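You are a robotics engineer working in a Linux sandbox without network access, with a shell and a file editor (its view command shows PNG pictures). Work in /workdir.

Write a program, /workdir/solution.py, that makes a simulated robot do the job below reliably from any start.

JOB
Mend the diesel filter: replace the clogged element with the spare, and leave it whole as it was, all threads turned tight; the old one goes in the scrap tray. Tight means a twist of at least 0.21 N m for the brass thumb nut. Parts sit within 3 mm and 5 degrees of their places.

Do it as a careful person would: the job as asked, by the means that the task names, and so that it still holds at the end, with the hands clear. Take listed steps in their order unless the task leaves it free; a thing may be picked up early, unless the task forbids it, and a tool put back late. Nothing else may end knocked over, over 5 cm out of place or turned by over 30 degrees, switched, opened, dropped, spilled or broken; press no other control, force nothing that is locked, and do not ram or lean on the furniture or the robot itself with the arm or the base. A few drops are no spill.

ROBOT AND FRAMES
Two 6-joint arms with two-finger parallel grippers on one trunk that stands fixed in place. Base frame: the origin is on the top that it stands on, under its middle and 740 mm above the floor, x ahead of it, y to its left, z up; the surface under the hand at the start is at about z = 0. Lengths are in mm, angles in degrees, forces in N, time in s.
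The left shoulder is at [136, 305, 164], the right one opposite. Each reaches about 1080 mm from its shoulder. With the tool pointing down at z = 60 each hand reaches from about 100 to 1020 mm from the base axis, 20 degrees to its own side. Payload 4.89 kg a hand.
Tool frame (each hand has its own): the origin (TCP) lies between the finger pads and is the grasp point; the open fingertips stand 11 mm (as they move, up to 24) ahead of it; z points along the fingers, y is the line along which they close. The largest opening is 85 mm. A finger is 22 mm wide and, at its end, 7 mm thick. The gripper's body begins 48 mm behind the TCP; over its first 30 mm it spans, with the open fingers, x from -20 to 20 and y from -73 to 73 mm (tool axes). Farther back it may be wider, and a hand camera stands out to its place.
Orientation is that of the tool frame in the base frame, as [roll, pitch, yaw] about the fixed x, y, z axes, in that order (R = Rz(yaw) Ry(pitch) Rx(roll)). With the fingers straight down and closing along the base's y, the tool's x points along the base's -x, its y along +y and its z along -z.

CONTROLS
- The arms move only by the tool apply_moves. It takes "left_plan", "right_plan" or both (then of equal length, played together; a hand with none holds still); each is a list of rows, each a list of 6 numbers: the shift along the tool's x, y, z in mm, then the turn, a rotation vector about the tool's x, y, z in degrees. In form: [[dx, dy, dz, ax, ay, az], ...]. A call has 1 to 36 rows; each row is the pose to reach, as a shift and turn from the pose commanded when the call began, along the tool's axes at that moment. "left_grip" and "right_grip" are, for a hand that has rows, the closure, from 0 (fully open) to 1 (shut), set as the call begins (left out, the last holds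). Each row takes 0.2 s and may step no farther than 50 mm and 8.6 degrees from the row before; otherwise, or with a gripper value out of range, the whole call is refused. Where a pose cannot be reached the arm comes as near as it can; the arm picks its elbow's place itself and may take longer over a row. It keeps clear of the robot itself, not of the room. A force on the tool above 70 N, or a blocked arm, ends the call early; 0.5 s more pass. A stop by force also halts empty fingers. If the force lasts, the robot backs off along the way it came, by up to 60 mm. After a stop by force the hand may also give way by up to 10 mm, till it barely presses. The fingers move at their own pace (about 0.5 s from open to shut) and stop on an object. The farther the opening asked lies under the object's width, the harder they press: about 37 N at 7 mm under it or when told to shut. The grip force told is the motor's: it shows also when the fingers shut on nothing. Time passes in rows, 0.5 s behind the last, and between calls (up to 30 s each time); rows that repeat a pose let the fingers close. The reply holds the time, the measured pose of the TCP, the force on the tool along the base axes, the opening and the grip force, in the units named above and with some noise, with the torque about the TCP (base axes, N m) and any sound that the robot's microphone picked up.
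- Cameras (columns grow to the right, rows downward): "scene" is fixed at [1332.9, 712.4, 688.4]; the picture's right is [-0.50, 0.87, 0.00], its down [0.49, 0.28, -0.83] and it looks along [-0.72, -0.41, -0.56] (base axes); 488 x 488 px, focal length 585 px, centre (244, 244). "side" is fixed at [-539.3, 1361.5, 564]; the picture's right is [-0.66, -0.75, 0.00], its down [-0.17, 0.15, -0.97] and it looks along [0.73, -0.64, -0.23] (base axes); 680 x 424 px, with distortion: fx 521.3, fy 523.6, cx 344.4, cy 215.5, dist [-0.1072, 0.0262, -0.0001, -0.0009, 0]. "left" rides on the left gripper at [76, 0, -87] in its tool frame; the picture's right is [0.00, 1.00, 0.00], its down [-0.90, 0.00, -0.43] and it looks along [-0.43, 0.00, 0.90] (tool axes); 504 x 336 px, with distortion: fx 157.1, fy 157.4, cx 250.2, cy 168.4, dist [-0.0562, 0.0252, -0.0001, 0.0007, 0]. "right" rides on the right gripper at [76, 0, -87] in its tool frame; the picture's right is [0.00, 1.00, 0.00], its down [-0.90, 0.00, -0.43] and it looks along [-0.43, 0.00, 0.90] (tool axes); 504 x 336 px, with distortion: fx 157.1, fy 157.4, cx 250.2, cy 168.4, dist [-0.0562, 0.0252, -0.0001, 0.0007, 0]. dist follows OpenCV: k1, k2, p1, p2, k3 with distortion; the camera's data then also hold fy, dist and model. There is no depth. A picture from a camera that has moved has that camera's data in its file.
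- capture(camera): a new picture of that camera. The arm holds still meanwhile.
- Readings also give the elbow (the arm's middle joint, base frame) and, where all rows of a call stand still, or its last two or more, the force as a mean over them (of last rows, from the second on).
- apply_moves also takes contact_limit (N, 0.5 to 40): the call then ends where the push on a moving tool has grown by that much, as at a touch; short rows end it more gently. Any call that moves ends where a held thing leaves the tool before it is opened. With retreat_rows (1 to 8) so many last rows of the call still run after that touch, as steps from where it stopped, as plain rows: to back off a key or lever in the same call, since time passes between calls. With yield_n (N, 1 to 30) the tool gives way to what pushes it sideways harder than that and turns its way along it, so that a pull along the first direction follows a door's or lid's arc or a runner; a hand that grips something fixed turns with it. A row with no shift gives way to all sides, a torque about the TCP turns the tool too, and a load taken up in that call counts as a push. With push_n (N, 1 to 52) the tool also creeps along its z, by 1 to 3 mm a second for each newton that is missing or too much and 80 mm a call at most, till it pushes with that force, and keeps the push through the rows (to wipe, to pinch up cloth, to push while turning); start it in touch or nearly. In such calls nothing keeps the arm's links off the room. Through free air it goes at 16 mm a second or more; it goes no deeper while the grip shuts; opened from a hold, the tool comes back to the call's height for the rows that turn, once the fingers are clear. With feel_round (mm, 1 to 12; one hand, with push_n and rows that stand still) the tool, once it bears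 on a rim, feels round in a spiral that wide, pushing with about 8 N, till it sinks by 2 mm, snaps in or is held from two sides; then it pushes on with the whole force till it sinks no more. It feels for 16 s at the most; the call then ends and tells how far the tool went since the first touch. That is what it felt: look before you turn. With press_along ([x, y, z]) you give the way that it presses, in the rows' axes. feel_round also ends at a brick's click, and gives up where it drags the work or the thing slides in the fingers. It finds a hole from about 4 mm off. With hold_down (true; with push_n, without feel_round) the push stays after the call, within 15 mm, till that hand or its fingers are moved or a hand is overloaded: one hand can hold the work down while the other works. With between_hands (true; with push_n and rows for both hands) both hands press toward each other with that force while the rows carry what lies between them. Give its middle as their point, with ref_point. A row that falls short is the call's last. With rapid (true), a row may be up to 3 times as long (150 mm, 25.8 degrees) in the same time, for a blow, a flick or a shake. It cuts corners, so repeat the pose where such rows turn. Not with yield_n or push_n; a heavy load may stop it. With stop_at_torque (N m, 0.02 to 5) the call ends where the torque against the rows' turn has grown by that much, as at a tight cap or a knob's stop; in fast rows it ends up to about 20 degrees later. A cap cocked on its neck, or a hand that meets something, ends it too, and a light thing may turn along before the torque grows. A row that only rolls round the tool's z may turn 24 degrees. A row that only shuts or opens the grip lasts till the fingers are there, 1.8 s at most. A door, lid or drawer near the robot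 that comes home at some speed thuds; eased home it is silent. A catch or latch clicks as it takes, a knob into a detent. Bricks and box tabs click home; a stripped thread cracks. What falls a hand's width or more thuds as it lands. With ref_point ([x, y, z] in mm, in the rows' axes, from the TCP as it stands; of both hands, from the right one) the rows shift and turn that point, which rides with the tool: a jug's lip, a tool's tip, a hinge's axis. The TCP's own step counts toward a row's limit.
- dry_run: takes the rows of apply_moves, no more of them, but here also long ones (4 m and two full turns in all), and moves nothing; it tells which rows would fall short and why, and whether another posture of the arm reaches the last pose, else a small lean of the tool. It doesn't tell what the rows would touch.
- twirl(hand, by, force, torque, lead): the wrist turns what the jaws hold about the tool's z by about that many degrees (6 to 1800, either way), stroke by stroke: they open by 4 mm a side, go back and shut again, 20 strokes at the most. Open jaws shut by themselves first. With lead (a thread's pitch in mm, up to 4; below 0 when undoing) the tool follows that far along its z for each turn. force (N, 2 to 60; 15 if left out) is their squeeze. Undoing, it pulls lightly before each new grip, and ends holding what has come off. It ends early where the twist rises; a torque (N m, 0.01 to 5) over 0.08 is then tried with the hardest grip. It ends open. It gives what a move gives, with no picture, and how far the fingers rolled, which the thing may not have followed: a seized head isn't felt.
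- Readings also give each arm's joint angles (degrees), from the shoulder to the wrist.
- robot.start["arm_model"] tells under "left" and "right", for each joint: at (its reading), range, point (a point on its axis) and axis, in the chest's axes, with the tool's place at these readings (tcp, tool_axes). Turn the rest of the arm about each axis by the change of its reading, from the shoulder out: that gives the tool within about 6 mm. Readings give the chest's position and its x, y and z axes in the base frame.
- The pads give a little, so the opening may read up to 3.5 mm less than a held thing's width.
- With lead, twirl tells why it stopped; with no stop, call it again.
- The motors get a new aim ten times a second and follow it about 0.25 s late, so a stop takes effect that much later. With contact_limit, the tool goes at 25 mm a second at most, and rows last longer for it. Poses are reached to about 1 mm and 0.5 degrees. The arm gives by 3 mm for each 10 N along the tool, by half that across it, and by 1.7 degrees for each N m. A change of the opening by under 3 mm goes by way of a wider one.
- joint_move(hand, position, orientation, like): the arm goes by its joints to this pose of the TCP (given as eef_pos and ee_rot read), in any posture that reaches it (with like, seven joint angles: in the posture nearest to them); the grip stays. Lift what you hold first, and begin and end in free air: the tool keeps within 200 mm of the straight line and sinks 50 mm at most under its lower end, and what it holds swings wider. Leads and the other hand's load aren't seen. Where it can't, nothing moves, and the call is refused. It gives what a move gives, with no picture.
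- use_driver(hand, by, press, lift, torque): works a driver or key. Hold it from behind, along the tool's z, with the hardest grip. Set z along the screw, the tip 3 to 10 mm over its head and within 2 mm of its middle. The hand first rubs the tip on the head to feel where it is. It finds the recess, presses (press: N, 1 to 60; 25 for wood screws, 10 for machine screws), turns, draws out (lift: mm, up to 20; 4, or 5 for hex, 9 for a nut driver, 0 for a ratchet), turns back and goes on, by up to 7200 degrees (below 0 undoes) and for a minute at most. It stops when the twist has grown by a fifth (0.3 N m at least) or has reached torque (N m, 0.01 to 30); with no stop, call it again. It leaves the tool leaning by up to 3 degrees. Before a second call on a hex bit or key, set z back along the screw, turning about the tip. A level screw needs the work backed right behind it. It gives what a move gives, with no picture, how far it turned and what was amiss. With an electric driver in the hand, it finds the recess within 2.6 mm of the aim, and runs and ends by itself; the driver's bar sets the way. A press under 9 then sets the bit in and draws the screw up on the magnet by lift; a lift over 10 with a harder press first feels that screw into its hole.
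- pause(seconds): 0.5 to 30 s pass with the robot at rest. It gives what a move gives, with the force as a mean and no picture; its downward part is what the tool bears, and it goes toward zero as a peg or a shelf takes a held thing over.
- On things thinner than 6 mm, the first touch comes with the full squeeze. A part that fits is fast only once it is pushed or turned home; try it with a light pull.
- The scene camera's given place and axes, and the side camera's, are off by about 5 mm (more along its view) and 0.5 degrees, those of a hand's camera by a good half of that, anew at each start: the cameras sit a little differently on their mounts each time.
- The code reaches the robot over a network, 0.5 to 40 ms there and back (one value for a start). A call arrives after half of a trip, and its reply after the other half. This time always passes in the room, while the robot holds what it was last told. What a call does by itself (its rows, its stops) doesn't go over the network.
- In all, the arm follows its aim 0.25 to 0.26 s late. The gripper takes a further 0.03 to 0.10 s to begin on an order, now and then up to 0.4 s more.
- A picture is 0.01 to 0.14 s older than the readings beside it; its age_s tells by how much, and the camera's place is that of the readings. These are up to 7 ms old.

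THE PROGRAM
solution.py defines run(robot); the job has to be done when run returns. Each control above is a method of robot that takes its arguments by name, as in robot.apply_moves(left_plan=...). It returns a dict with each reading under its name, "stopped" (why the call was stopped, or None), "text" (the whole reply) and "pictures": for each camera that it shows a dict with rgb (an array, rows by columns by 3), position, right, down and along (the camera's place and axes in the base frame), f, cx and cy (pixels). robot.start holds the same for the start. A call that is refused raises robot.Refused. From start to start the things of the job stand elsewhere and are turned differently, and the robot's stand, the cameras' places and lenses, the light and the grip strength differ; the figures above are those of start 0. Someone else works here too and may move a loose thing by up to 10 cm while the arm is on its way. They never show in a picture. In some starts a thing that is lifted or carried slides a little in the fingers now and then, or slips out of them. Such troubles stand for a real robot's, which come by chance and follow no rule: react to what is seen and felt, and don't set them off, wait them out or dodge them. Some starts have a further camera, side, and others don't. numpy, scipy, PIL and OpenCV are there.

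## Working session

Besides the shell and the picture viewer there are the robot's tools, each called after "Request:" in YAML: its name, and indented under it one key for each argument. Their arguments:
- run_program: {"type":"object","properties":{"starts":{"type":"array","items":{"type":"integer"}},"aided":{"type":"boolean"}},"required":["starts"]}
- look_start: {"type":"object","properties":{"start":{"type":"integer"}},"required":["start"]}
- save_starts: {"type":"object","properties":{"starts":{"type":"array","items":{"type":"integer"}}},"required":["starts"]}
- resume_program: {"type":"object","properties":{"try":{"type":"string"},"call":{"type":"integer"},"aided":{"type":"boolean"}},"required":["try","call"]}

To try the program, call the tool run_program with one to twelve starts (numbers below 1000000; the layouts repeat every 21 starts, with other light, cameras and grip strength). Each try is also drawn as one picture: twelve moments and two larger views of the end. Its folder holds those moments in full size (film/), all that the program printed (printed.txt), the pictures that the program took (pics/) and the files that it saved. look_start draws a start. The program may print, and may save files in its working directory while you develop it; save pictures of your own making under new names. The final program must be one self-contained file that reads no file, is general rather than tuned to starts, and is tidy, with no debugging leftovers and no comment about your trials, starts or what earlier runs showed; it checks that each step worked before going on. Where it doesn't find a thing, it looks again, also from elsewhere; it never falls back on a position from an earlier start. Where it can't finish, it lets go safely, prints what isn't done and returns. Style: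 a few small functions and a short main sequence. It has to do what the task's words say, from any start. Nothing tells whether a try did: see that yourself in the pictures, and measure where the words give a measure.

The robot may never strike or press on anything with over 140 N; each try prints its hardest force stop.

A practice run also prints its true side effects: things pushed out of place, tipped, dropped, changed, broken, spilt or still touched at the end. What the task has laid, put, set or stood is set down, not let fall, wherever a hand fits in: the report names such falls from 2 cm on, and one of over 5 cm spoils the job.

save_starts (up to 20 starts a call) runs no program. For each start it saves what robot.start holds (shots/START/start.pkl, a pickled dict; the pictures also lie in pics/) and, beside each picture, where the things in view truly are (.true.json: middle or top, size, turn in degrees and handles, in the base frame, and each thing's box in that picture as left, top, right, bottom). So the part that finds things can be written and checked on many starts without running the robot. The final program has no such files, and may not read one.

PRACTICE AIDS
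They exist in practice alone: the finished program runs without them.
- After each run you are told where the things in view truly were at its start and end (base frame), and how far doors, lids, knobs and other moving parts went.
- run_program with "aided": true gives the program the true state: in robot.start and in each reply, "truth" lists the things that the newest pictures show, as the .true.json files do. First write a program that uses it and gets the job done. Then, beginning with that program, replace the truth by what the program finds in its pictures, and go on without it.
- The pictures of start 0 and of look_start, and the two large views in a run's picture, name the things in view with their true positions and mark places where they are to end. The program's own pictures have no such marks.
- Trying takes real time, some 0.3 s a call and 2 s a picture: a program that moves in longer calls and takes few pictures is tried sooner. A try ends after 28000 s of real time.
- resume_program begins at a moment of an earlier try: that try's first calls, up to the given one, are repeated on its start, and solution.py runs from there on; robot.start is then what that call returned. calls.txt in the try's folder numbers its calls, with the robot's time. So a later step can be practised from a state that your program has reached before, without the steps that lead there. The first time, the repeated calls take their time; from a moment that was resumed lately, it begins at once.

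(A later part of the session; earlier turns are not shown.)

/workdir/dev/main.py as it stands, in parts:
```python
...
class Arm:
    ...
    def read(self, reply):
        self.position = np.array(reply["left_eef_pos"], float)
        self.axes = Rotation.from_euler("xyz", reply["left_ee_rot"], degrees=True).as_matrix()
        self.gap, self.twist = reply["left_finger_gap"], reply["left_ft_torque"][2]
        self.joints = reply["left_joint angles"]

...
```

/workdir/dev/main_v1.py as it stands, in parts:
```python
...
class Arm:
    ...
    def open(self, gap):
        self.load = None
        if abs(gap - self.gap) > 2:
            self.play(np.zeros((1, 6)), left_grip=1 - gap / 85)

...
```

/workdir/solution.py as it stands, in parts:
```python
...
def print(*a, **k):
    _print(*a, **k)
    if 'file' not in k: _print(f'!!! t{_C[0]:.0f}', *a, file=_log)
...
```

```bash
cd /workdir && sed -n 420,800p dev/main.py
```

```text
        self.rise(min(position[2], TURNING))
        if abs(self.heading[1]) > 10:
            self.move(self.nearest(self.aim), (self.heading[0], 0))
        if abs(heading[1]) > 10:
            self.move(self.nearest(position), (heading[0], 0))
        self.move(position, heading)

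    def forearm_end(self, position, axes):
        wrist = position - WRIST * axes[:, 2]
        x, y, _ = wrist - self.shoulder
        bearing = np.degrees(np.arctan2(y, x) + np.arcsin(min(WRIST_ASIDE / np.hypot(x, y), 1)))
        return wrist + WRIST_LINK * unit(np.cross(axes[:, 2], level(bearing - 90)))

    def strain(self, position, axes):
        """By how much the arm is folded or stretched too far at a pose."""
        span = np.linalg.norm(self.forearm_end(position, axes) - self.shoulder)
        return max(FOLDED - span, span - STRETCHED, 0)

    def reaches(self, position, heading):
        """True if the hand can come down to a pose from above."""
        high = at_height(position, TURNING)
        plumb = [[*self.nearest(high), yaw, 0] for yaw in ((self.heading[0] + heading[0]) / 2, heading[0])]
        poses = np.array(plumb + [[*high, *heading], [*position, *heading]])
        return "fall short" not in self.robot.dry_run(left_plan=self.rows(poses).tolist())["text"]

    def settle(self, goal, point=np.zeros(3), within=0.7):
        """Trim the pose till a point that rides with the tool is at the goal."""
        for _ in range(3):
            miss = goal - self.position - self.axes @ point
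            if np.linalg.norm(miss * [1, 1, 0.5]) < within:
                break
            self.move(self.aim + (miss if np.linalg.norm(miss) > 3 else 0.7 * miss))

    def roll(self, angle, feed=0, press=0, step=22, **options):
        """Turn about the fingers' axis, clockwise from above, while advancing by press and then by feed."""
        shares = np.linspace(0, 1, int(abs(angle) / step) + 2)[1:]
        rows = np.array([[0, 0, press + feed * share, 0, 0, angle * share] for share in shares])
        stopped = self.play(rows, **options)
        self.heading = self.heading_of(self.aim_axes)[0], self.heading[1]
        return stopped

    def wind(self, wrist):
        self.roll(self.joints[-1] - wrist)

    def set_gap(self, gap):
        self.load = None
        if abs(gap - self.gap) > 2:
            self.play(np.zeros((1, 6)), left_grip=1 - gap / 85)

    def clasp(self, part, width):
        self.set_gap(max(width - 13, 0))
        if abs(self.gap - width) > 5:
            raise Mishap("the fingers have missed it")
        self.load, self.width = part, width

    def picture(self):
        return self.robot.capture(camera="left")["pictures"]["left"]


def hand_hull(arm, width, tcp, axes):
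    """Points on the underside of the wrist and of the hand, opened round a width."""
    finger = opening(width) / 2
    tips = [[x, side * y, 22] for x in (-11, 0, 11) for y in (width / 2 + 4, finger + 8) for side in (-1, 1)]
    balls = np.array([[0, finger + 10, -15, 13], [0, -finger - 10, -15, 13], [0, 60, -50, 18], [0, -60, -50, 18],
                      [0, 0, -25, 16], [55, 0, -110, 20], [82, 0, -105, 20], [0, 0, -100, 42], [0, 0, -135, 42],
                      [0, 0, -170, 42], [0, 0, -WRIST, 70]])
    centres = [*(tcp + balls[:, :3] @ axes.T), arm.forearm_end(tcp, axes)]
    skin = unit(np.vstack([-UP, level(np.arange(0, 360, 45)) - 1.4 * UP, level(np.arange(0, 360, 22.5)) - 0.4 * UP]))
    return np.vstack([tcp + tips @ axes.T] + [at + size * skin for at, size in zip(centres, [*balls[:, 3], 70])])


def resting_height(part, axis):
    """The height of a part's middle over what it rests on."""
    boss = max(-part.mouth, 0) * (axis[2] > 0.5)
    return part.radius * np.linalg.norm(axis[:2]) + part.height / 2 * abs(axis[2]) + boss


def tcp_on(part, middle, axis, axes):
    """Where the TCP goes to hold a part by its nearer end or by both, with the fingertips clear of what it rests on."""
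    pad, nearer = 8 if is_tall(part) else 18, axis if axis @ axes[:, 2] < 0 else -axis
    tcp = middle + nearer * (part.hold - pad - part.height / 2) * (abs(axis @ axes[:, 1]) < 0.7) - pad * axes[:, 2]
    tips = tcp[2] + FINGER * axes[2, 2] - 11 * abs(axes[2, 0])
    return tcp + UP * max(middle[2] - resting_height(part, axis) + 1.5 - tips, 0)


def look_height(part):
    """The TCP's height for a good look at a part that may be as high up as the stud."""
    return max(STUD_TOP + 7 + FINGER + part.height, LOW)


# Knowing where things are

class Bench:
    """What is known of the table: the stud, the tray, the bare wood, and the parts that are off the stud."""
    CELL, SPAN = 4, 640

    def __init__(self, robot):
        self.arm, self.wood, self.mount = Arm(robot), WOOD, np.zeros(6)
        self.stud = self.tray = self.room = self.skyline = None
        self.hold = None  # the middle and the axis of the part in the fingers, in the tool's frame
        self.places, self.axes, self.unsure = {}, {}, set()  # unsure: parts that may be the wrong way up
        self.vantages, self.earlier, self.failed = [], [], []  # earlier: views of the filter while it was whole

    def look(self):
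        return View(self.arm.picture(), self.wood, self.mount)

    def go_over(self, place, height, yaw):
        """Take the empty hand to a height over a place, or as near as its reach and tall things allow."""
        arm = self.arm
        if self.skyline is not None:
            way = np.linspace(arm.aim[:2], place[:2], 30)[:, None] + grid(np.zeros(2), 60, 20)
            clear = self.skyline[self.cells(way)].max(1) + FINGER + 16
            height = max(height, clear[-1])
            if clear.max() > min(height, TURNING):
                arm.rise(clear.max())
                arm.travel(arm.nearest(at_height(place, max(height, clear.max()))), (yaw, 0))
        arm.travel(arm.nearest(at_height(place, height)), (yaw, 0))

    def look_from(self, place, height):
        self.go_over(place, height, 0)
        return self.look()

    def look_round(self, place, height):
        """Three views from round a place."""
        self.go_over(place, height, self.arm.heading[0])
        views = []
        for wrist in sorted((-120, 0, 120), key=lambda wrist: abs(wrist - self.arm.joints[-1])):
            self.arm.wind(wrist)
            views.append(self.look())
        return views

    def chart(self, views):
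        """Map the room on the bare wood, and the height from which wood is seen past things; off the table, -1."""
        def clear(height, needed=2):
            witnesses = sum(view.shows("wood", at_height(cells, height)) > 0.6 for view in views)
            return ndimage.binary_opening(witnesses.reshape(2 * self.SPAN // self.CELL + 1, -1) >= needed, iterations=2)

        cells = grid(self.stud, self.SPAN, self.CELL)
        patches, _ = ndimage.label(clear(0, 0.4 * len(views)))
        bare = patches == np.argmax(np.bincount(patches[patches > 0], minlength=2))
        skyline = np.min([np.where(clear(height), height, 280) for height in range(0, 200, 20)], 0)
        left_edge, far_edge = np.argwhere(bare).max(0)
        skyline[left_edge:] = skyline[:, far_edge:] = -1
        self.room, self.skyline = self.CELL * ndimage.distance_transform_edt(bare), ndimage.grey_opening(skyline, 5)

    def cells(self, places):
        index = np.round((places[..., :2] - self.stud + self.SPAN) / self.CELL).astype(int)
        return tuple(np.moveaxis(index.clip(0, 2 * self.SPAN // self.CELL)[..., ::-1], -1, 0))

    def cap(self, places, height):
        """Lower the skyline where what was seen is known to move or to come off."""
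        cells = self.cells(places)
        self.skyline[cells] = np.minimum(self.skyline[cells], height)

    def off_tray(self, places):
        """How far the places are outside the tray's rim."""
        sides = level(self.tray[2] + np.array([0, 90]))[:, :2]
        return np.abs((places[..., :2] - self.tray[:2]) @ sides.T).max(-1) - TRAY_HALF

    def floors(self, places, part):
        """The height of what a loose part would rest on: the table, the tray or the filter as far as it is built."""
        built = STUD_TOP if is_tall(part) else part.seat + part.mouth
        return np.where(apart(places, self.stud) < COVER.radius, built, TRAY_FLOOR * (self.off_tray(places) < 0))

    def heights(self, places, part):
        """A cautious guess of how high things other than the part stand at the places."""
        off_tray, off_stud = self.off_tray(places), apart(places, self.stud)
        heights = np.select([off_stud < 13, off_stud < COVER.radius, off_tray < -8, off_tray < 8],
                            [STUD_TOP + 5, self.floors(places, part), TRAY_FLOOR, TRAY_RIM],
                            self.skyline[self.cells(places)])
        for other, place in self.places.items():
            if other != part:
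                heights = np.maximum(heights, (apart(places, place) < other.radius + 8) * (other.height + 10))
        return heights

    def clear_height(self, place, heading):
        """The lowest TCP height at which the hand and the part in it pass over a place."""
        arm, part, axes = self.arm, self.arm.load, tool_axes(heading)
        sag = LEEWAY + part.radius * np.linalg.norm((axes @ self.hold[1])[:2])
        skirt = np.vstack([radius * level(np.arange(0, 360, 30)) for radius in (part.radius / 2, part.radius + 6)])
        hull = np.vstack([hand_hull(arm, arm.width, arm.aim, axes) - arm.aim - 8 * UP] +
                         [axes @ self.held_point(depth) + skirt - sag * UP for depth in (0, part.height)])
        return np.max(self.heights(place[:2] + hull[:, :2], part) - hull[:, 2])

    def free_spot(self):
        """A roomy place on bare wood for the held part; one that hangs upright and could topple is not taken far."""
        arm, part, places = self.arm, self.arm.load, grid(self.stud, self.SPAN, 3 * self.CELL)
        room = np.minimum(self.room[self.cells(places)], self.off_tray(places))
        for other, place in self.places.items():
            if other != part:
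                room = np.minimum(room, apart(places, place) - other.radius - 10)
        fit_for_it = (room > part.radius + 20) & (np.abs(apart(places, arm.shoulder) - 590) < 250)
        if not fit_for_it.any():
            raise Mishap("there is no room for it on the table")
        could_topple = is_tall(part) and self.hold[1][2] < -0.9
        worth = np.minimum(room, 85) - apart(places, arm.aim) * (0.4 if could_topple else 0.05)
        return places[fit_for_it][np.argmax(worth[fit_for_it])]

    def intrusion(self, part, middle, axis, axes):
        """How deep each point of the hand's hull would be in other things when it takes a part."""
        hull = hand_hull(self.arm, extent(part, axis, axes[:, 1]), tcp_on(part, middle, axis, axes), axes)
        return self.heights(hull, part) - hull[:, 2]

    def awkwardness(self, part, middle, axis, heading):
        """How crowded, strained and twisted the arm is when it holds a part with a heading."""
        axes = tool_axes(heading)
        tcp, depths = tcp_on(part, middle, axis, axes), self.intrusion(part, middle, axis, axes).clip(0, 20)
        strain = max(self.arm.strain(position, axes) for position in (tcp, at_height(tcp, TURNING)))
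        return 10 * depths.max() + depths.sum() / 2 + 10 * strain + 0.1 * abs(heading[0])

    def best_heading(self, part, options):
        """Of (cost, middle, axis, heading), the cheapest heading that the arm reaches; those that failed cost more."""
        def cost(option):
            return option[0] + sum(99 for failed in self.failed if np.abs(np.subtract(failed, option[3])).max() < 20)

        for _, middle, axis, heading in sorted(options, key=cost)[:25]:
            if self.arm.reaches(tcp_on(part, middle, axis, tool_axes(heading)), heading):
                return heading
        raise Mishap("it is out of reach")

    def search(self, views, part, around, reach, skyline=20):
        """The score, middle and axis of a loose part, standing or lying, where such a part can be."""
        places = grid(around, reach, 2.5)
        off_stud, highest = apart(places, self.stud), self.skyline[self.cells(places)]
        possible = (highest >= 0) & (highest <= skyline) | (self.off_tray(places) < 0) | (off_stud < 90)
        for other, place in self.places.items():
            if other != part and other.flank == part.flank:
                possible &= apart(places, place) > other.radius + 4
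        floors = at_height(places, self.floors(places, part))[possible & (off_stud > (45 if is_tall(part) else 8))]
        if not len(floors):
            return 0, at_height(around, 0), UP
        upright = -UP if self.axes.get(part, UP)[2] < -0.5 else UP
        lying, ways = floors + part.radius * UP, level(np.arange(0, 180, 12))
        lying = lying[np.argsort(-sum(view.shows(part.flank, lying) for view in views))[:3000]]
        middles = np.vstack([floors + resting_height(part, upright) * UP, np.repeat(lying, len(ways), 0)])
        axes = np.vstack([np.tile(upright, (len(floors), 1)), np.tile(ways, (len(lying), 1))])
        return best_pose(views, part, middles, axes, self.earlier * (part is not SPARE))

    def hold_changed(self):
        """Look whether the part has slid or turned in the fingers, and note how it sits now."""
        if abs(self.hold[1][1]) > 0.7:
            return False  # held by its ends, it is hidden by the fingers
        score, change = find_slide(self.look(), self.arm, self.hold)
        changed = score > 0.2 and np.any(np.abs(change) > [3, 3, 3, 4])
        if changed:
            self.hold = slid(self.hold, change * [1, 0, 1, 1])
        return changed

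    def held_point(self, depth):
        """The point of the held part's axis at a depth under its top, in the tool's frame."""
        return self.hold[0] + self.hold[1] * (self.arm.load.height / 2 - depth)


def find_filter(bench):
    """Find the stud, learn the table's colour and correct the hand camera; the views taken."""
    arm = bench.arm
    arm.rise(HIGH)
    views = [View(picture) for picture in arm.robot.start["pictures"].values()]
    views += [bench.look(), View(arm.robot.capture(camera="scene")["pictures"]["scene"])]
    for guess, _ in filter_places(views, arm.shoulder + [450, -100, 0], 520):
        views = bench.look_round(guess, HIGH)
        place, score = next(filter_places(views, guess, 120))
        if score > 0.35:
            bench.wood = wood_tint(views, place)
            arm.move(at_height(place, HIGH))
            views = [View(view.picture, bench.wood) for view in views + bench.look_round(place, LOW)]
            bench.stud, bench.mount = calibrate(views, place)
            arm.wind(0)
            return [View(view.picture, bench.wood, bench.mount) for view in views]
    raise Mishap("the closed filter is nowhere to be seen")


def survey(bench):
    """Find the filter, the tray, the spare and the bare table."""
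    bench.earlier = views = find_filter(bench)
    homeward = unit(bench.arm.shoulder[:2] - bench.stud)
    across = np.array([-homeward[1], homeward[0]])
    aside = (0, 60, -60)[len(bench.failed) % 3]  # a new attempt looks from elsewhere
    bench.vantages = [bench.stud + aside * across + distance * homeward for distance in (0, 190, 380)]
    inboard = bench.look_round(bench.stud + 170 * across, HIGH)
    overviews = [bench.look_from(vantage, HIGH) for vantage in bench.vantages[1:]]
    bench.chart(views + overviews + inboard)
    score, bench.tray = max((find_tray(view, view.eye, 330) for view in overviews + views[:1]), key=lambda f: f[0])
    if score < 0.45:
        raise Mishap("the scrap tray is nowhere to be seen")
    score, place, _ = bench.search(overviews + views[:3], SPARE, bench.vantages[1], 500, skyline=120)
    if score < 0.3:
        raise Mishap("the spare is nowhere to be seen")
    bench.places[SPARE], bench.axes[SPARE] = place, UP
    cells = grid(bench.stud, bench.SPAN, bench.CELL)
    bench.cap(cells[(apart(cells, place) < 2 * SPARE.radius) | (bench.off_tray(cells) < 15)], 0)
    bench.cap(cells[apart(cells, bench.stud) < 70], SPARE.seat)


def spot(bench, part):
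    """Look for a loose part where it was last, then from all sides and from farther off; its middle and axis."""
    last, finds = bench.places[part], []
    bench.arm.set_gap(85)
    if part in bench.axes:
        score, middle, axis = bench.search([bench.look_from(last, look_height(part))], part, last, 130)
        if score > 0.42 and abs(axis @ bench.axes[part]) > 0.97:
            return middle, axis
    for place in [last] + bench.vantages:
        score, middle, _ = bench.search(bench.look_round(place, HIGH), part, place, 330)
        if score > 0.07:
            views = bench.look_round(middle, TURNING)
            resting = bench.search(views, part, middle, 60)
            propped = propped_pose(views, part, resting[1], bench.earlier) if resting[0] < 0.55 else resting
            finds.append(propped if propped[0] > 1.2 * resting[0] else resting)
            if finds[-1][0] > 0.42:
                break
    score, middle, axis = max(finds, key=lambda found: found[0], default=(0, last, UP))
    if score < 0.2:
        raise Mishap("it is nowhere to be seen")
    return middle, axis


def feel_top(arm, place, lowest):
    """The height of the face round a part's bore, felt with the fingertips; None if it is not above lowest."""
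    arm.set_gap(26)
    arm.settle(at_height(place, arm.position[2]), within=1)
    touched, top = arm.touch_down(lowest + FINGER, step=5), arm.position[2] - FINGER
    arm.rise(arm.aim[2] + 10)
    return top if touched else None


def feel_on_stud(bench, part):
    """The height of a part's foot on the stud, felt with the fingertips; None if it is not to be seen there."""
    arm = bench.arm
    arm.set_gap(opening(2 * part.radius))
    view = bench.look_from(bench.stud, look_height(part))
    middles = np.arange(part.seat - 6, STUD_TOP - part.mouth + 6) + part.height / 2
    if match(view, part, at_height(np.tile(bench.stud, (len(middles), 1)), middles)).max() < 0.25:
        return None
    top = feel_top(arm, bench.stud, part.seat + part.height - 5)
    return top and top - part.height


# Handling

def take_hold(bench, part, middle, axis):
    """Shut the fingers on a part and note how it sits in them once the pads have squared it up."""
    arm = bench.arm
    own = axis @ arm.axes
    own = unit(own * ([0, 1, 0] if abs(own[1]) > 0.7 else [1, 0, 1]))
    bench.hold = (middle - arm.position) @ arm.axes * [1, 0, 1], own if own[2] < 0 or part in ONE_WAY_UP else -own
    arm.clasp(part, extent(part, axis, arm.axes[:, 1]))


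def grasps(bench, part, middle, axis, leans):
    """The ways to take a loose part: a fallen one aslant, so that the hand can right it, or else by its two ends."""
    bearing = np.degrees(np.arctan2(axis[1], axis[0]))
    yaws = YAWS if abs(axis[2]) > 0.97 else (bearing + np.arange(0, 360, 90 if abs(axis[2]) < 0.3 else 180)) % 360 - 180
    for heading in [(yaw, lean) for yaw in np.clip(yaws, -MAX_YAW, MAX_YAW) for lean in leans]:
        axes = tool_axes(heading)
        cosine = -axis @ axes[:, 2]
        tilt = np.degrees(np.arccos(0.9999 * (cosine if part in ONE_WAY_UP else abs(cosine))))
        effort = (heading[1] ** 2 + tilt ** 2) / 60 + extent(part, axis, axes[:, 1])
        yield effort + bench.awkwardness(part, middle, axis, heading), middle, axis, heading


def hover_over(bench, part, middle, axis):
    """Bring the open hand over a loose part; by touch from where anything could be in its way."""
    arm = bench.arm
    heading = bench.best_heading(part, grasps(bench, part, middle, axis, range(-50, 51, 5)))
    axes = tool_axes(heading)
    tcp = tcp_on(part, middle, axis, axes)
    hover = tcp[2] + (55 if is_tall(part) else 35)
    clear = max(tcp[2] + bench.intrusion(part, middle, axis, axes).max() + 20, LOOSE_TOP + FINGER, hover)
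    arm.set_gap(opening(extent(part, axis, axes[:, 1])))
    arm.travel(at_height(tcp, max(clear, TURNING)), heading)
    arm.move(at_height(tcp, clear))
    if hover < clear - 3 and arm.touch_down(hover, step=5):
        raise Mishap("something is in the hand's way")


def close_in(bench, part):
    """Find a loose part and hover over it, following it if it moves; its middle and its axis, from foot to top."""
    for attempt in range(4):
        middle, axis = spot(bench, part)
        unmoved = attempt and apart(middle, bench.places[part]) < 4
```

```bash
cd /workdir && sed -n 800,1125p dev/main.py
```

```text
        unmoved = attempt and apart(middle, bench.places[part]) < 4
        alignment = axis @ bench.axes.get(part, np.zeros(3))
        if abs(alignment) < 0.7 and part in ONE_WAY_UP:
            bench.unsure.add(part)
        axis = -axis if alignment < -0.7 else axis
        bench.places[part], bench.axes[part] = middle, axis
        hover_over(bench, part, middle, axis)
        middles = at_height(grid(middle, 21, 1.5), middle[2])
        score, *closely = best_pose([bench.look()], part, middles, np.tile(axis, (len(middles), 1)))
        if score > 0.3 and apart(closely[0], middle) < 8:
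            return closely
        if unmoved:
            return middle, axis
    raise Mishap("it is not where it seems to be")


def drag_inward(bench, middle):
    """Draw a part from the tray's walls towards its middle, under the shut fingertips."""
    arm, inward = bench.arm, unit(at_height(bench.tray - middle, 0))
    place = middle + 4 * inward
    bench.go_over(place, LOW, (np.degrees(np.arctan2(inward[1], inward[0])) + 90) % 180 - 90)
    arm.set_gap(0)
    arm.move(at_height(place, LOOSE_TOP + FINGER))
    arm.settle(at_height(place, arm.position[2]), within=1.5)
    if arm.touch_down(TRAY_FLOOR + FINGER + 5, step=5):
        arm.move(arm.aim + 22 * inward, step=4, push_n=5)
    arm.rise(LOW)


def pick_up(bench, part):
    """Take a loose part; True if it is known to have stood the right way up."""
    arm = bench.arm
    middle, axis = close_in(bench, part)
    tcp = tcp_on(part, middle, axis, tool_axes(arm.heading))
    arm.settle(at_height(tcp, arm.position[2]), within=1.5)
    if arm.touch_down(tcp[2], step=5, limit=4) and arm.position[2] > tcp[2] + 7:
        if -35 < bench.off_tray(middle) < 0 and middle[2] < TRAY_RIM + 4:
            drag_inward(bench, middle)
        raise Mishap("the fingers have met something on the way down")
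    rest = max(arm.position[2] - tcp[2] - 2, 0) * UP
    arm.settle(tcp + rest)
    take_hold(bench, part, middle + rest, axis)
    arm.move(arm.aim + 15 * UP, step=10)
    return axis[2] > 0.97 and part not in bench.unsure


def carry(bench, place, heading):
    """Take the held part level to over a place; with the hand plumb if it could not swing round while it leans."""
    arm = bench.arm
    stops = np.array([[*arm.aim[:2], *arm.heading], [*place[:2], *heading]])
    strains = [arm.strain(at_height(pose, TURNING), tool_axes(pose[2:])) for pose in np.linspace(*stops, 30)]
    if max(strains) > max(strains[0], strains[-1]):
        stops = [stops[0], *(np.r_[arm.nearest(at_height(stop, TURNING))[:2], stop[2], 0] for stop in stops), stops[1]]
    for start, end in zip(stops, stops[1:]):
        arm.rise(max(bench.clear_height(pose[:2], pose[2:]) for pose in np.linspace(start, end, 30)))
        arm.move(at_height(end, arm.aim[2]), tuple(end[2:]))


def landing(bench, place):
    """The heading, middle and axis for the held part at a place: upright if the hand can lean so far, or else lying."""
    part, (x, y, z) = bench.arm.load, bench.hold[1]
    tilt = np.degrees(np.arctan2(x, -z)) if abs(y) < 0.7 else 90
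    upright = abs(tilt) < MAX_LEAN + 15
    lean = np.clip(-tilt if upright else np.copysign(90, tilt) - tilt, -MAX_LEAN, MAX_LEAN)

    def option(yaw):
        axis = tool_axes((yaw, lean)) @ bench.hold[1]
        middle = at_height(place, bench.floors(place, part) + resting_height(part, axis))
        regrasp = 0 if upright else min(grasp[0] for grasp in grasps(bench, part, middle, axis, (-45, 45)))
        return bench.awkwardness(part, middle, axis, (yaw, lean)) + regrasp, middle, axis, (yaw, lean)

    heading = bench.best_heading(part, map(option, YAWS))
    return heading, *option(heading[0])[1:3]


def bring(bench, place):
    """Bring the held part over a place, ready to land; the TCP, middle and axis that it will then rest with."""
    for _ in range(3):
        heading, middle, axis = landing(bench, place)
        rest = middle - tool_axes(heading) @ bench.hold[0]
        carry(bench, rest, heading)
        if not bench.hold_changed():
            break
    return rest, middle, axis


def set_down(bench, rest, middle, axis):
    """Lower the held part by touch to where it rests, and let go."""
    arm, part = bench.arm, bench.arm.load
    if arm.aim[2] > rest[2] + LOOSE_TOP + 10:
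        arm.move(rest + LOOSE_TOP * UP)
    touched = arm.touch_down(rest[2] + 8, step=5) or arm.touch_down(rest[2] - 40, step=2)
    if not touched or arm.position[2] > rest[2] + 19:
        bench.room[bench.cells(grid(middle, 40, bench.CELL))] = 0
        raise Mishap("it has not come to rest where it should")
    bench.places[part], bench.axes[part] = middle, axis
    arm.set_gap(opening(arm.width))
    arm.rise(max(arm.aim[2] + 60, LOW))


def feel_way_up(bench, part):
    """Settle which way up a part stands on the table: upside down, the face round its bore is lower."""
    arm, top = bench.arm, resting_height(part, UP) + part.height / 2
    middle, axis = spot(bench, part)
    bench.places[part] = middle
    if abs(axis[2]) > 0.9:
        bench.go_over(middle, LOW, 0)
        arm.move(at_height(middle, max(top + 20, LOOSE_TOP) + FINGER))
        bench.axes[part] = UP if (feel_top(arm, middle, top - 8) or 0) > top - 2.3 else -UP
        bench.unsure.remove(part)


def park(bench):
    """Set the held part down on a free spot."""
    part = bench.arm.load
    set_down(bench, *bring(bench, bench.free_spot()))
    if part in bench.unsure and abs(bench.axes[part][2]) > 0.5:
        feel_way_up(bench, part)


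def grip_on_stud(bench, part, foot):
    arm = bench.arm
    tcp = at_height(bench.stud, foot + part.hold)
    if arm.aim[2] > tcp[2] + 5 and arm.move(tcp, step=5, contact_limit=5):
        raise Mishap("the fingers have met something on the way down")
    arm.settle(tcp)
    take_hold(bench, part, at_height(bench.stud, foot + part.height / 2), UP)


def regrip_nut(bench, wrist, foot):
    bench.arm.set_gap(2 * NUT.radius + 13)
    bench.arm.wind(wrist)
    grip_on_stud(bench, NUT, foot)


def unscrew(bench, foot):
    """Undo the nut stroke by stroke till a light pull lifts it."""
    arm, feed = bench.arm, PITCH * STROKE / 360
    for stroke in range(12):
        regrip_nut(bench, -STROKE / 2, min(foot + stroke * feed, THREAD_START))
        arm.roll(-STROKE, -feed)
        if not arm.move(arm.aim + 8 * UP, step=4, contact_limit=5):
            arm.move(arm.aim + 12 * UP)
            return arm.wind(0)
    raise Mishap("it does not come off the thread")


def may_be_on_stud(bench, part):
    return apart(bench.places.get(part, bench.stud), bench.stud) < 45


def take(bench, part):
    """Get a part into the fingers, from the stud or from wherever it has got to; True if it stood the right way up."""
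    foot = feel_on_stud(bench, part) if may_be_on_stud(bench, part) else None
    bench.places.setdefault(part, bench.stud)
    if foot is None:
        return pick_up(bench, part)
    foot = part.seat if abs(foot - part.seat) < 2.5 else foot
    if part is NUT:
        unscrew(bench, foot)
    else:
        bench.arm.set_gap(opening(2 * part.radius))
        grip_on_stud(bench, part, foot)
        bench.arm.move(at_height(bench.stud, max(foot, STUD_TOP) + 5 + part.hold), step=12, yield_n=3)
    return True


def put_aside(bench, part):
    take(bench, part)
    park(bench)
    score, bench.places[part], _ = bench.search([bench.look()], part, bench.places[part], 130)
    if score < 0.3:
        raise Mishap("it is not where it was set down")


def update_tray(bench, view):
    """True if the tray is still where it was."""
    score, tray = find_tray(view, bench.tray, 130)
    unmoved = score < 0.4 or apart(tray, bench.tray) < 15
    bench.tray = tray if score > 0.4 else bench.tray
    return unmoved


def scrap(bench, part):
    """Set the part down in the middle of the tray."""
    take(bench, part)
    for _ in range(3):
        resting = bring(bench, bench.tray[:2])
        if update_tray(bench, bench.look()):
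            break
    set_down(bench, *resting)
    view = bench.look_from(bench.tray, LOW)
    update_tray(bench, view)
    score, bench.places[part], _ = bench.search([view], part, bench.tray, 130)
    if score < 0.25 or bench.off_tray(bench.places[part]) > -15:
        raise Mishap("it is not in the tray")


def enter(bench):
    """Lower the held part till the stud is in its bore, feeling round for it if need be; its foot's height then."""
    arm, part = bench.arm, bench.arm.load
    foot, tip = bench.held_point(part.height), at_height(bench.stud, STUD_TOP - part.mouth)

    def depth():
        return tip[2] - (arm.position + arm.axes @ foot)[2]

    if arm.touch_down(arm.aim[2] + depth() + 4, step=5, limit=4):
        raise Mishap("it has met something short of the stud")
    arm.settle(tip + 4 * UP, foot, within=0.5)
    if arm.touch_down(arm.aim[2] + depth() - 10, step=2) and depth() < 4:
        arm.play(np.zeros((2, 6)), push_n=6, feel_round=4, press_along=(-arm.aim_axes[2]).tolist())
    if depth() < 2:
        raise Mishap("the stud has not found its bore")
    return tip[2] - depth()


def is_seated(bench, part):
    """A nut counts as seated once it is on its thread."""
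    foot = feel_on_stud(bench, part)
    return foot is not None and part.seat - 3 < foot < (THREAD_START if part is NUT else part.seat) + 2.5


def fit(bench, part):
    """Slide a part over the stud down to its seat; the nut only as far as its thread."""
    arm = bench.arm
    if not (may_be_on_stud(bench, part) and is_seated(bench, part)):
        for _ in range(5):
            if take(bench, part):
                break
            park(bench)
        else:
            raise Mishap("it will not stand upright")
        bring(bench, bench.stud)
        bench.places[part] = bench.stud
        to_go = enter(bench) - part.seat
        if part is not NUT:
            rest = arm.position[2] - to_go
            if to_go > 8:
                arm.touch_down(rest + 6, step=5, limit=12, yield_n=2)
            arm.touch_down(rest - 6, step=2, limit=6)
        if not is_seated(bench, part):
            raise Mishap("it is not on its seat")
    bench.places.pop(part, None)


def tighten(arm):
    """Twist the held nut in small steps; the twist once it is tight, or None if it runs on."""
    for _ in range(15):
        arm.roll(3)
        if arm.twist > TIGHT:
            return arm.twist
    return None


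def screw_down(bench, part):
    """Run the nut down its thread and turn it tight."""
    arm, feed = bench.arm, PITCH * STROKE / 360
    fit(bench, part)
    start = min(arm.position[2] - 10 - FINGER - part.height, THREAD_START)
    for stroke in range(10):
        foot = max(start - stroke * feed, part.seat)
        regrip_nut(bench, STROKE / 2, foot)
        if arm.roll(STROKE, feed, press=0.7, step=10, stop_at_torque=0.22):
            regrip_nut(bench, 0, foot)
            if twist := tighten(arm):
                break
    else:
        raise Mishap("it does not go tight")
    if (feel_on_stud(bench, part) or STUD_TOP) > part.seat + 2.5:
        raise Mishap("it has gone tight above its seat")
    print(f"The {part.name} is on its seat and tight at {twist:.2f} N m.")


def free_hand(bench):
    """After a mishap: note where a part fell, put down what the hand still holds, and draw back."""
    arm = bench.arm
    if arm.lost:
        bench.axes.pop(arm.lost, None)
        bench.places[arm.lost], arm.lost = arm.position, None
    if arm.load:
        bench.unsure |= {arm.load} & set(ONE_WAY_UP)
        clear = at_height(arm.aim, max(arm.aim[2], STUD_TOP + 5 + arm.load.hold))
        if apart(arm.position, bench.stud) > 40 or not arm.move(clear, step=5, contact_limit=15):
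            park(bench)
    if arm.aim[2] < LOW - 3:
        arm.set_gap(opening(arm.gap))
        arm.rise(LOW)


def persist(bench, step, *parts):
    """Do a step, starting it afresh after a mishap; True once it is done."""
    bench.failed.clear()
    for attempt in range(10):
        try:
            if attempt:
                free_hand(bench)
            step(bench, *parts)
            return True
        except (Mishap, bench.arm.robot.Refused) as mishap:
            bench.failed.append(bench.arm.heading)
            print(" ".join([step.__name__] + [part.name for part in parts]) + ":", mishap)
    return False


def withdraw(bench):
    """Get the hand clear; a part that cannot be taken to a free spot is lowered by touch where it is."""
    arm = bench.arm
    try:
        free_hand(bench)
    except Mishap:
        if arm.load:
            arm.touch_down(0)
            arm.set_gap(opening(arm.width))
    arm.travel(arm.nearest(at_height(arm.aim, HIGH)), (0, 0))


def run(robot):
    bench = Bench(robot)
    steps = [(survey,), (put_aside, NUT), (put_aside, COVER), (put_aside, RING), (scrap, CLOGGED),
             (fit, SPARE), (fit, RING), (fit, COVER), (screw_down, NUT)]
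    while steps and persist(bench, *steps[0]):
        steps.pop(0)
    persist(bench, withdraw)
    for step, *parts in steps:
        print("Not done:", step.__name__.replace("_", " "), *(part.name for part in parts))
```

```bash
cd /workdir && cp dev/main.py solution.py && python3 -c "import ast;ast.parse(open('solution.py').read());print('ok')"
```

```text
ok
```

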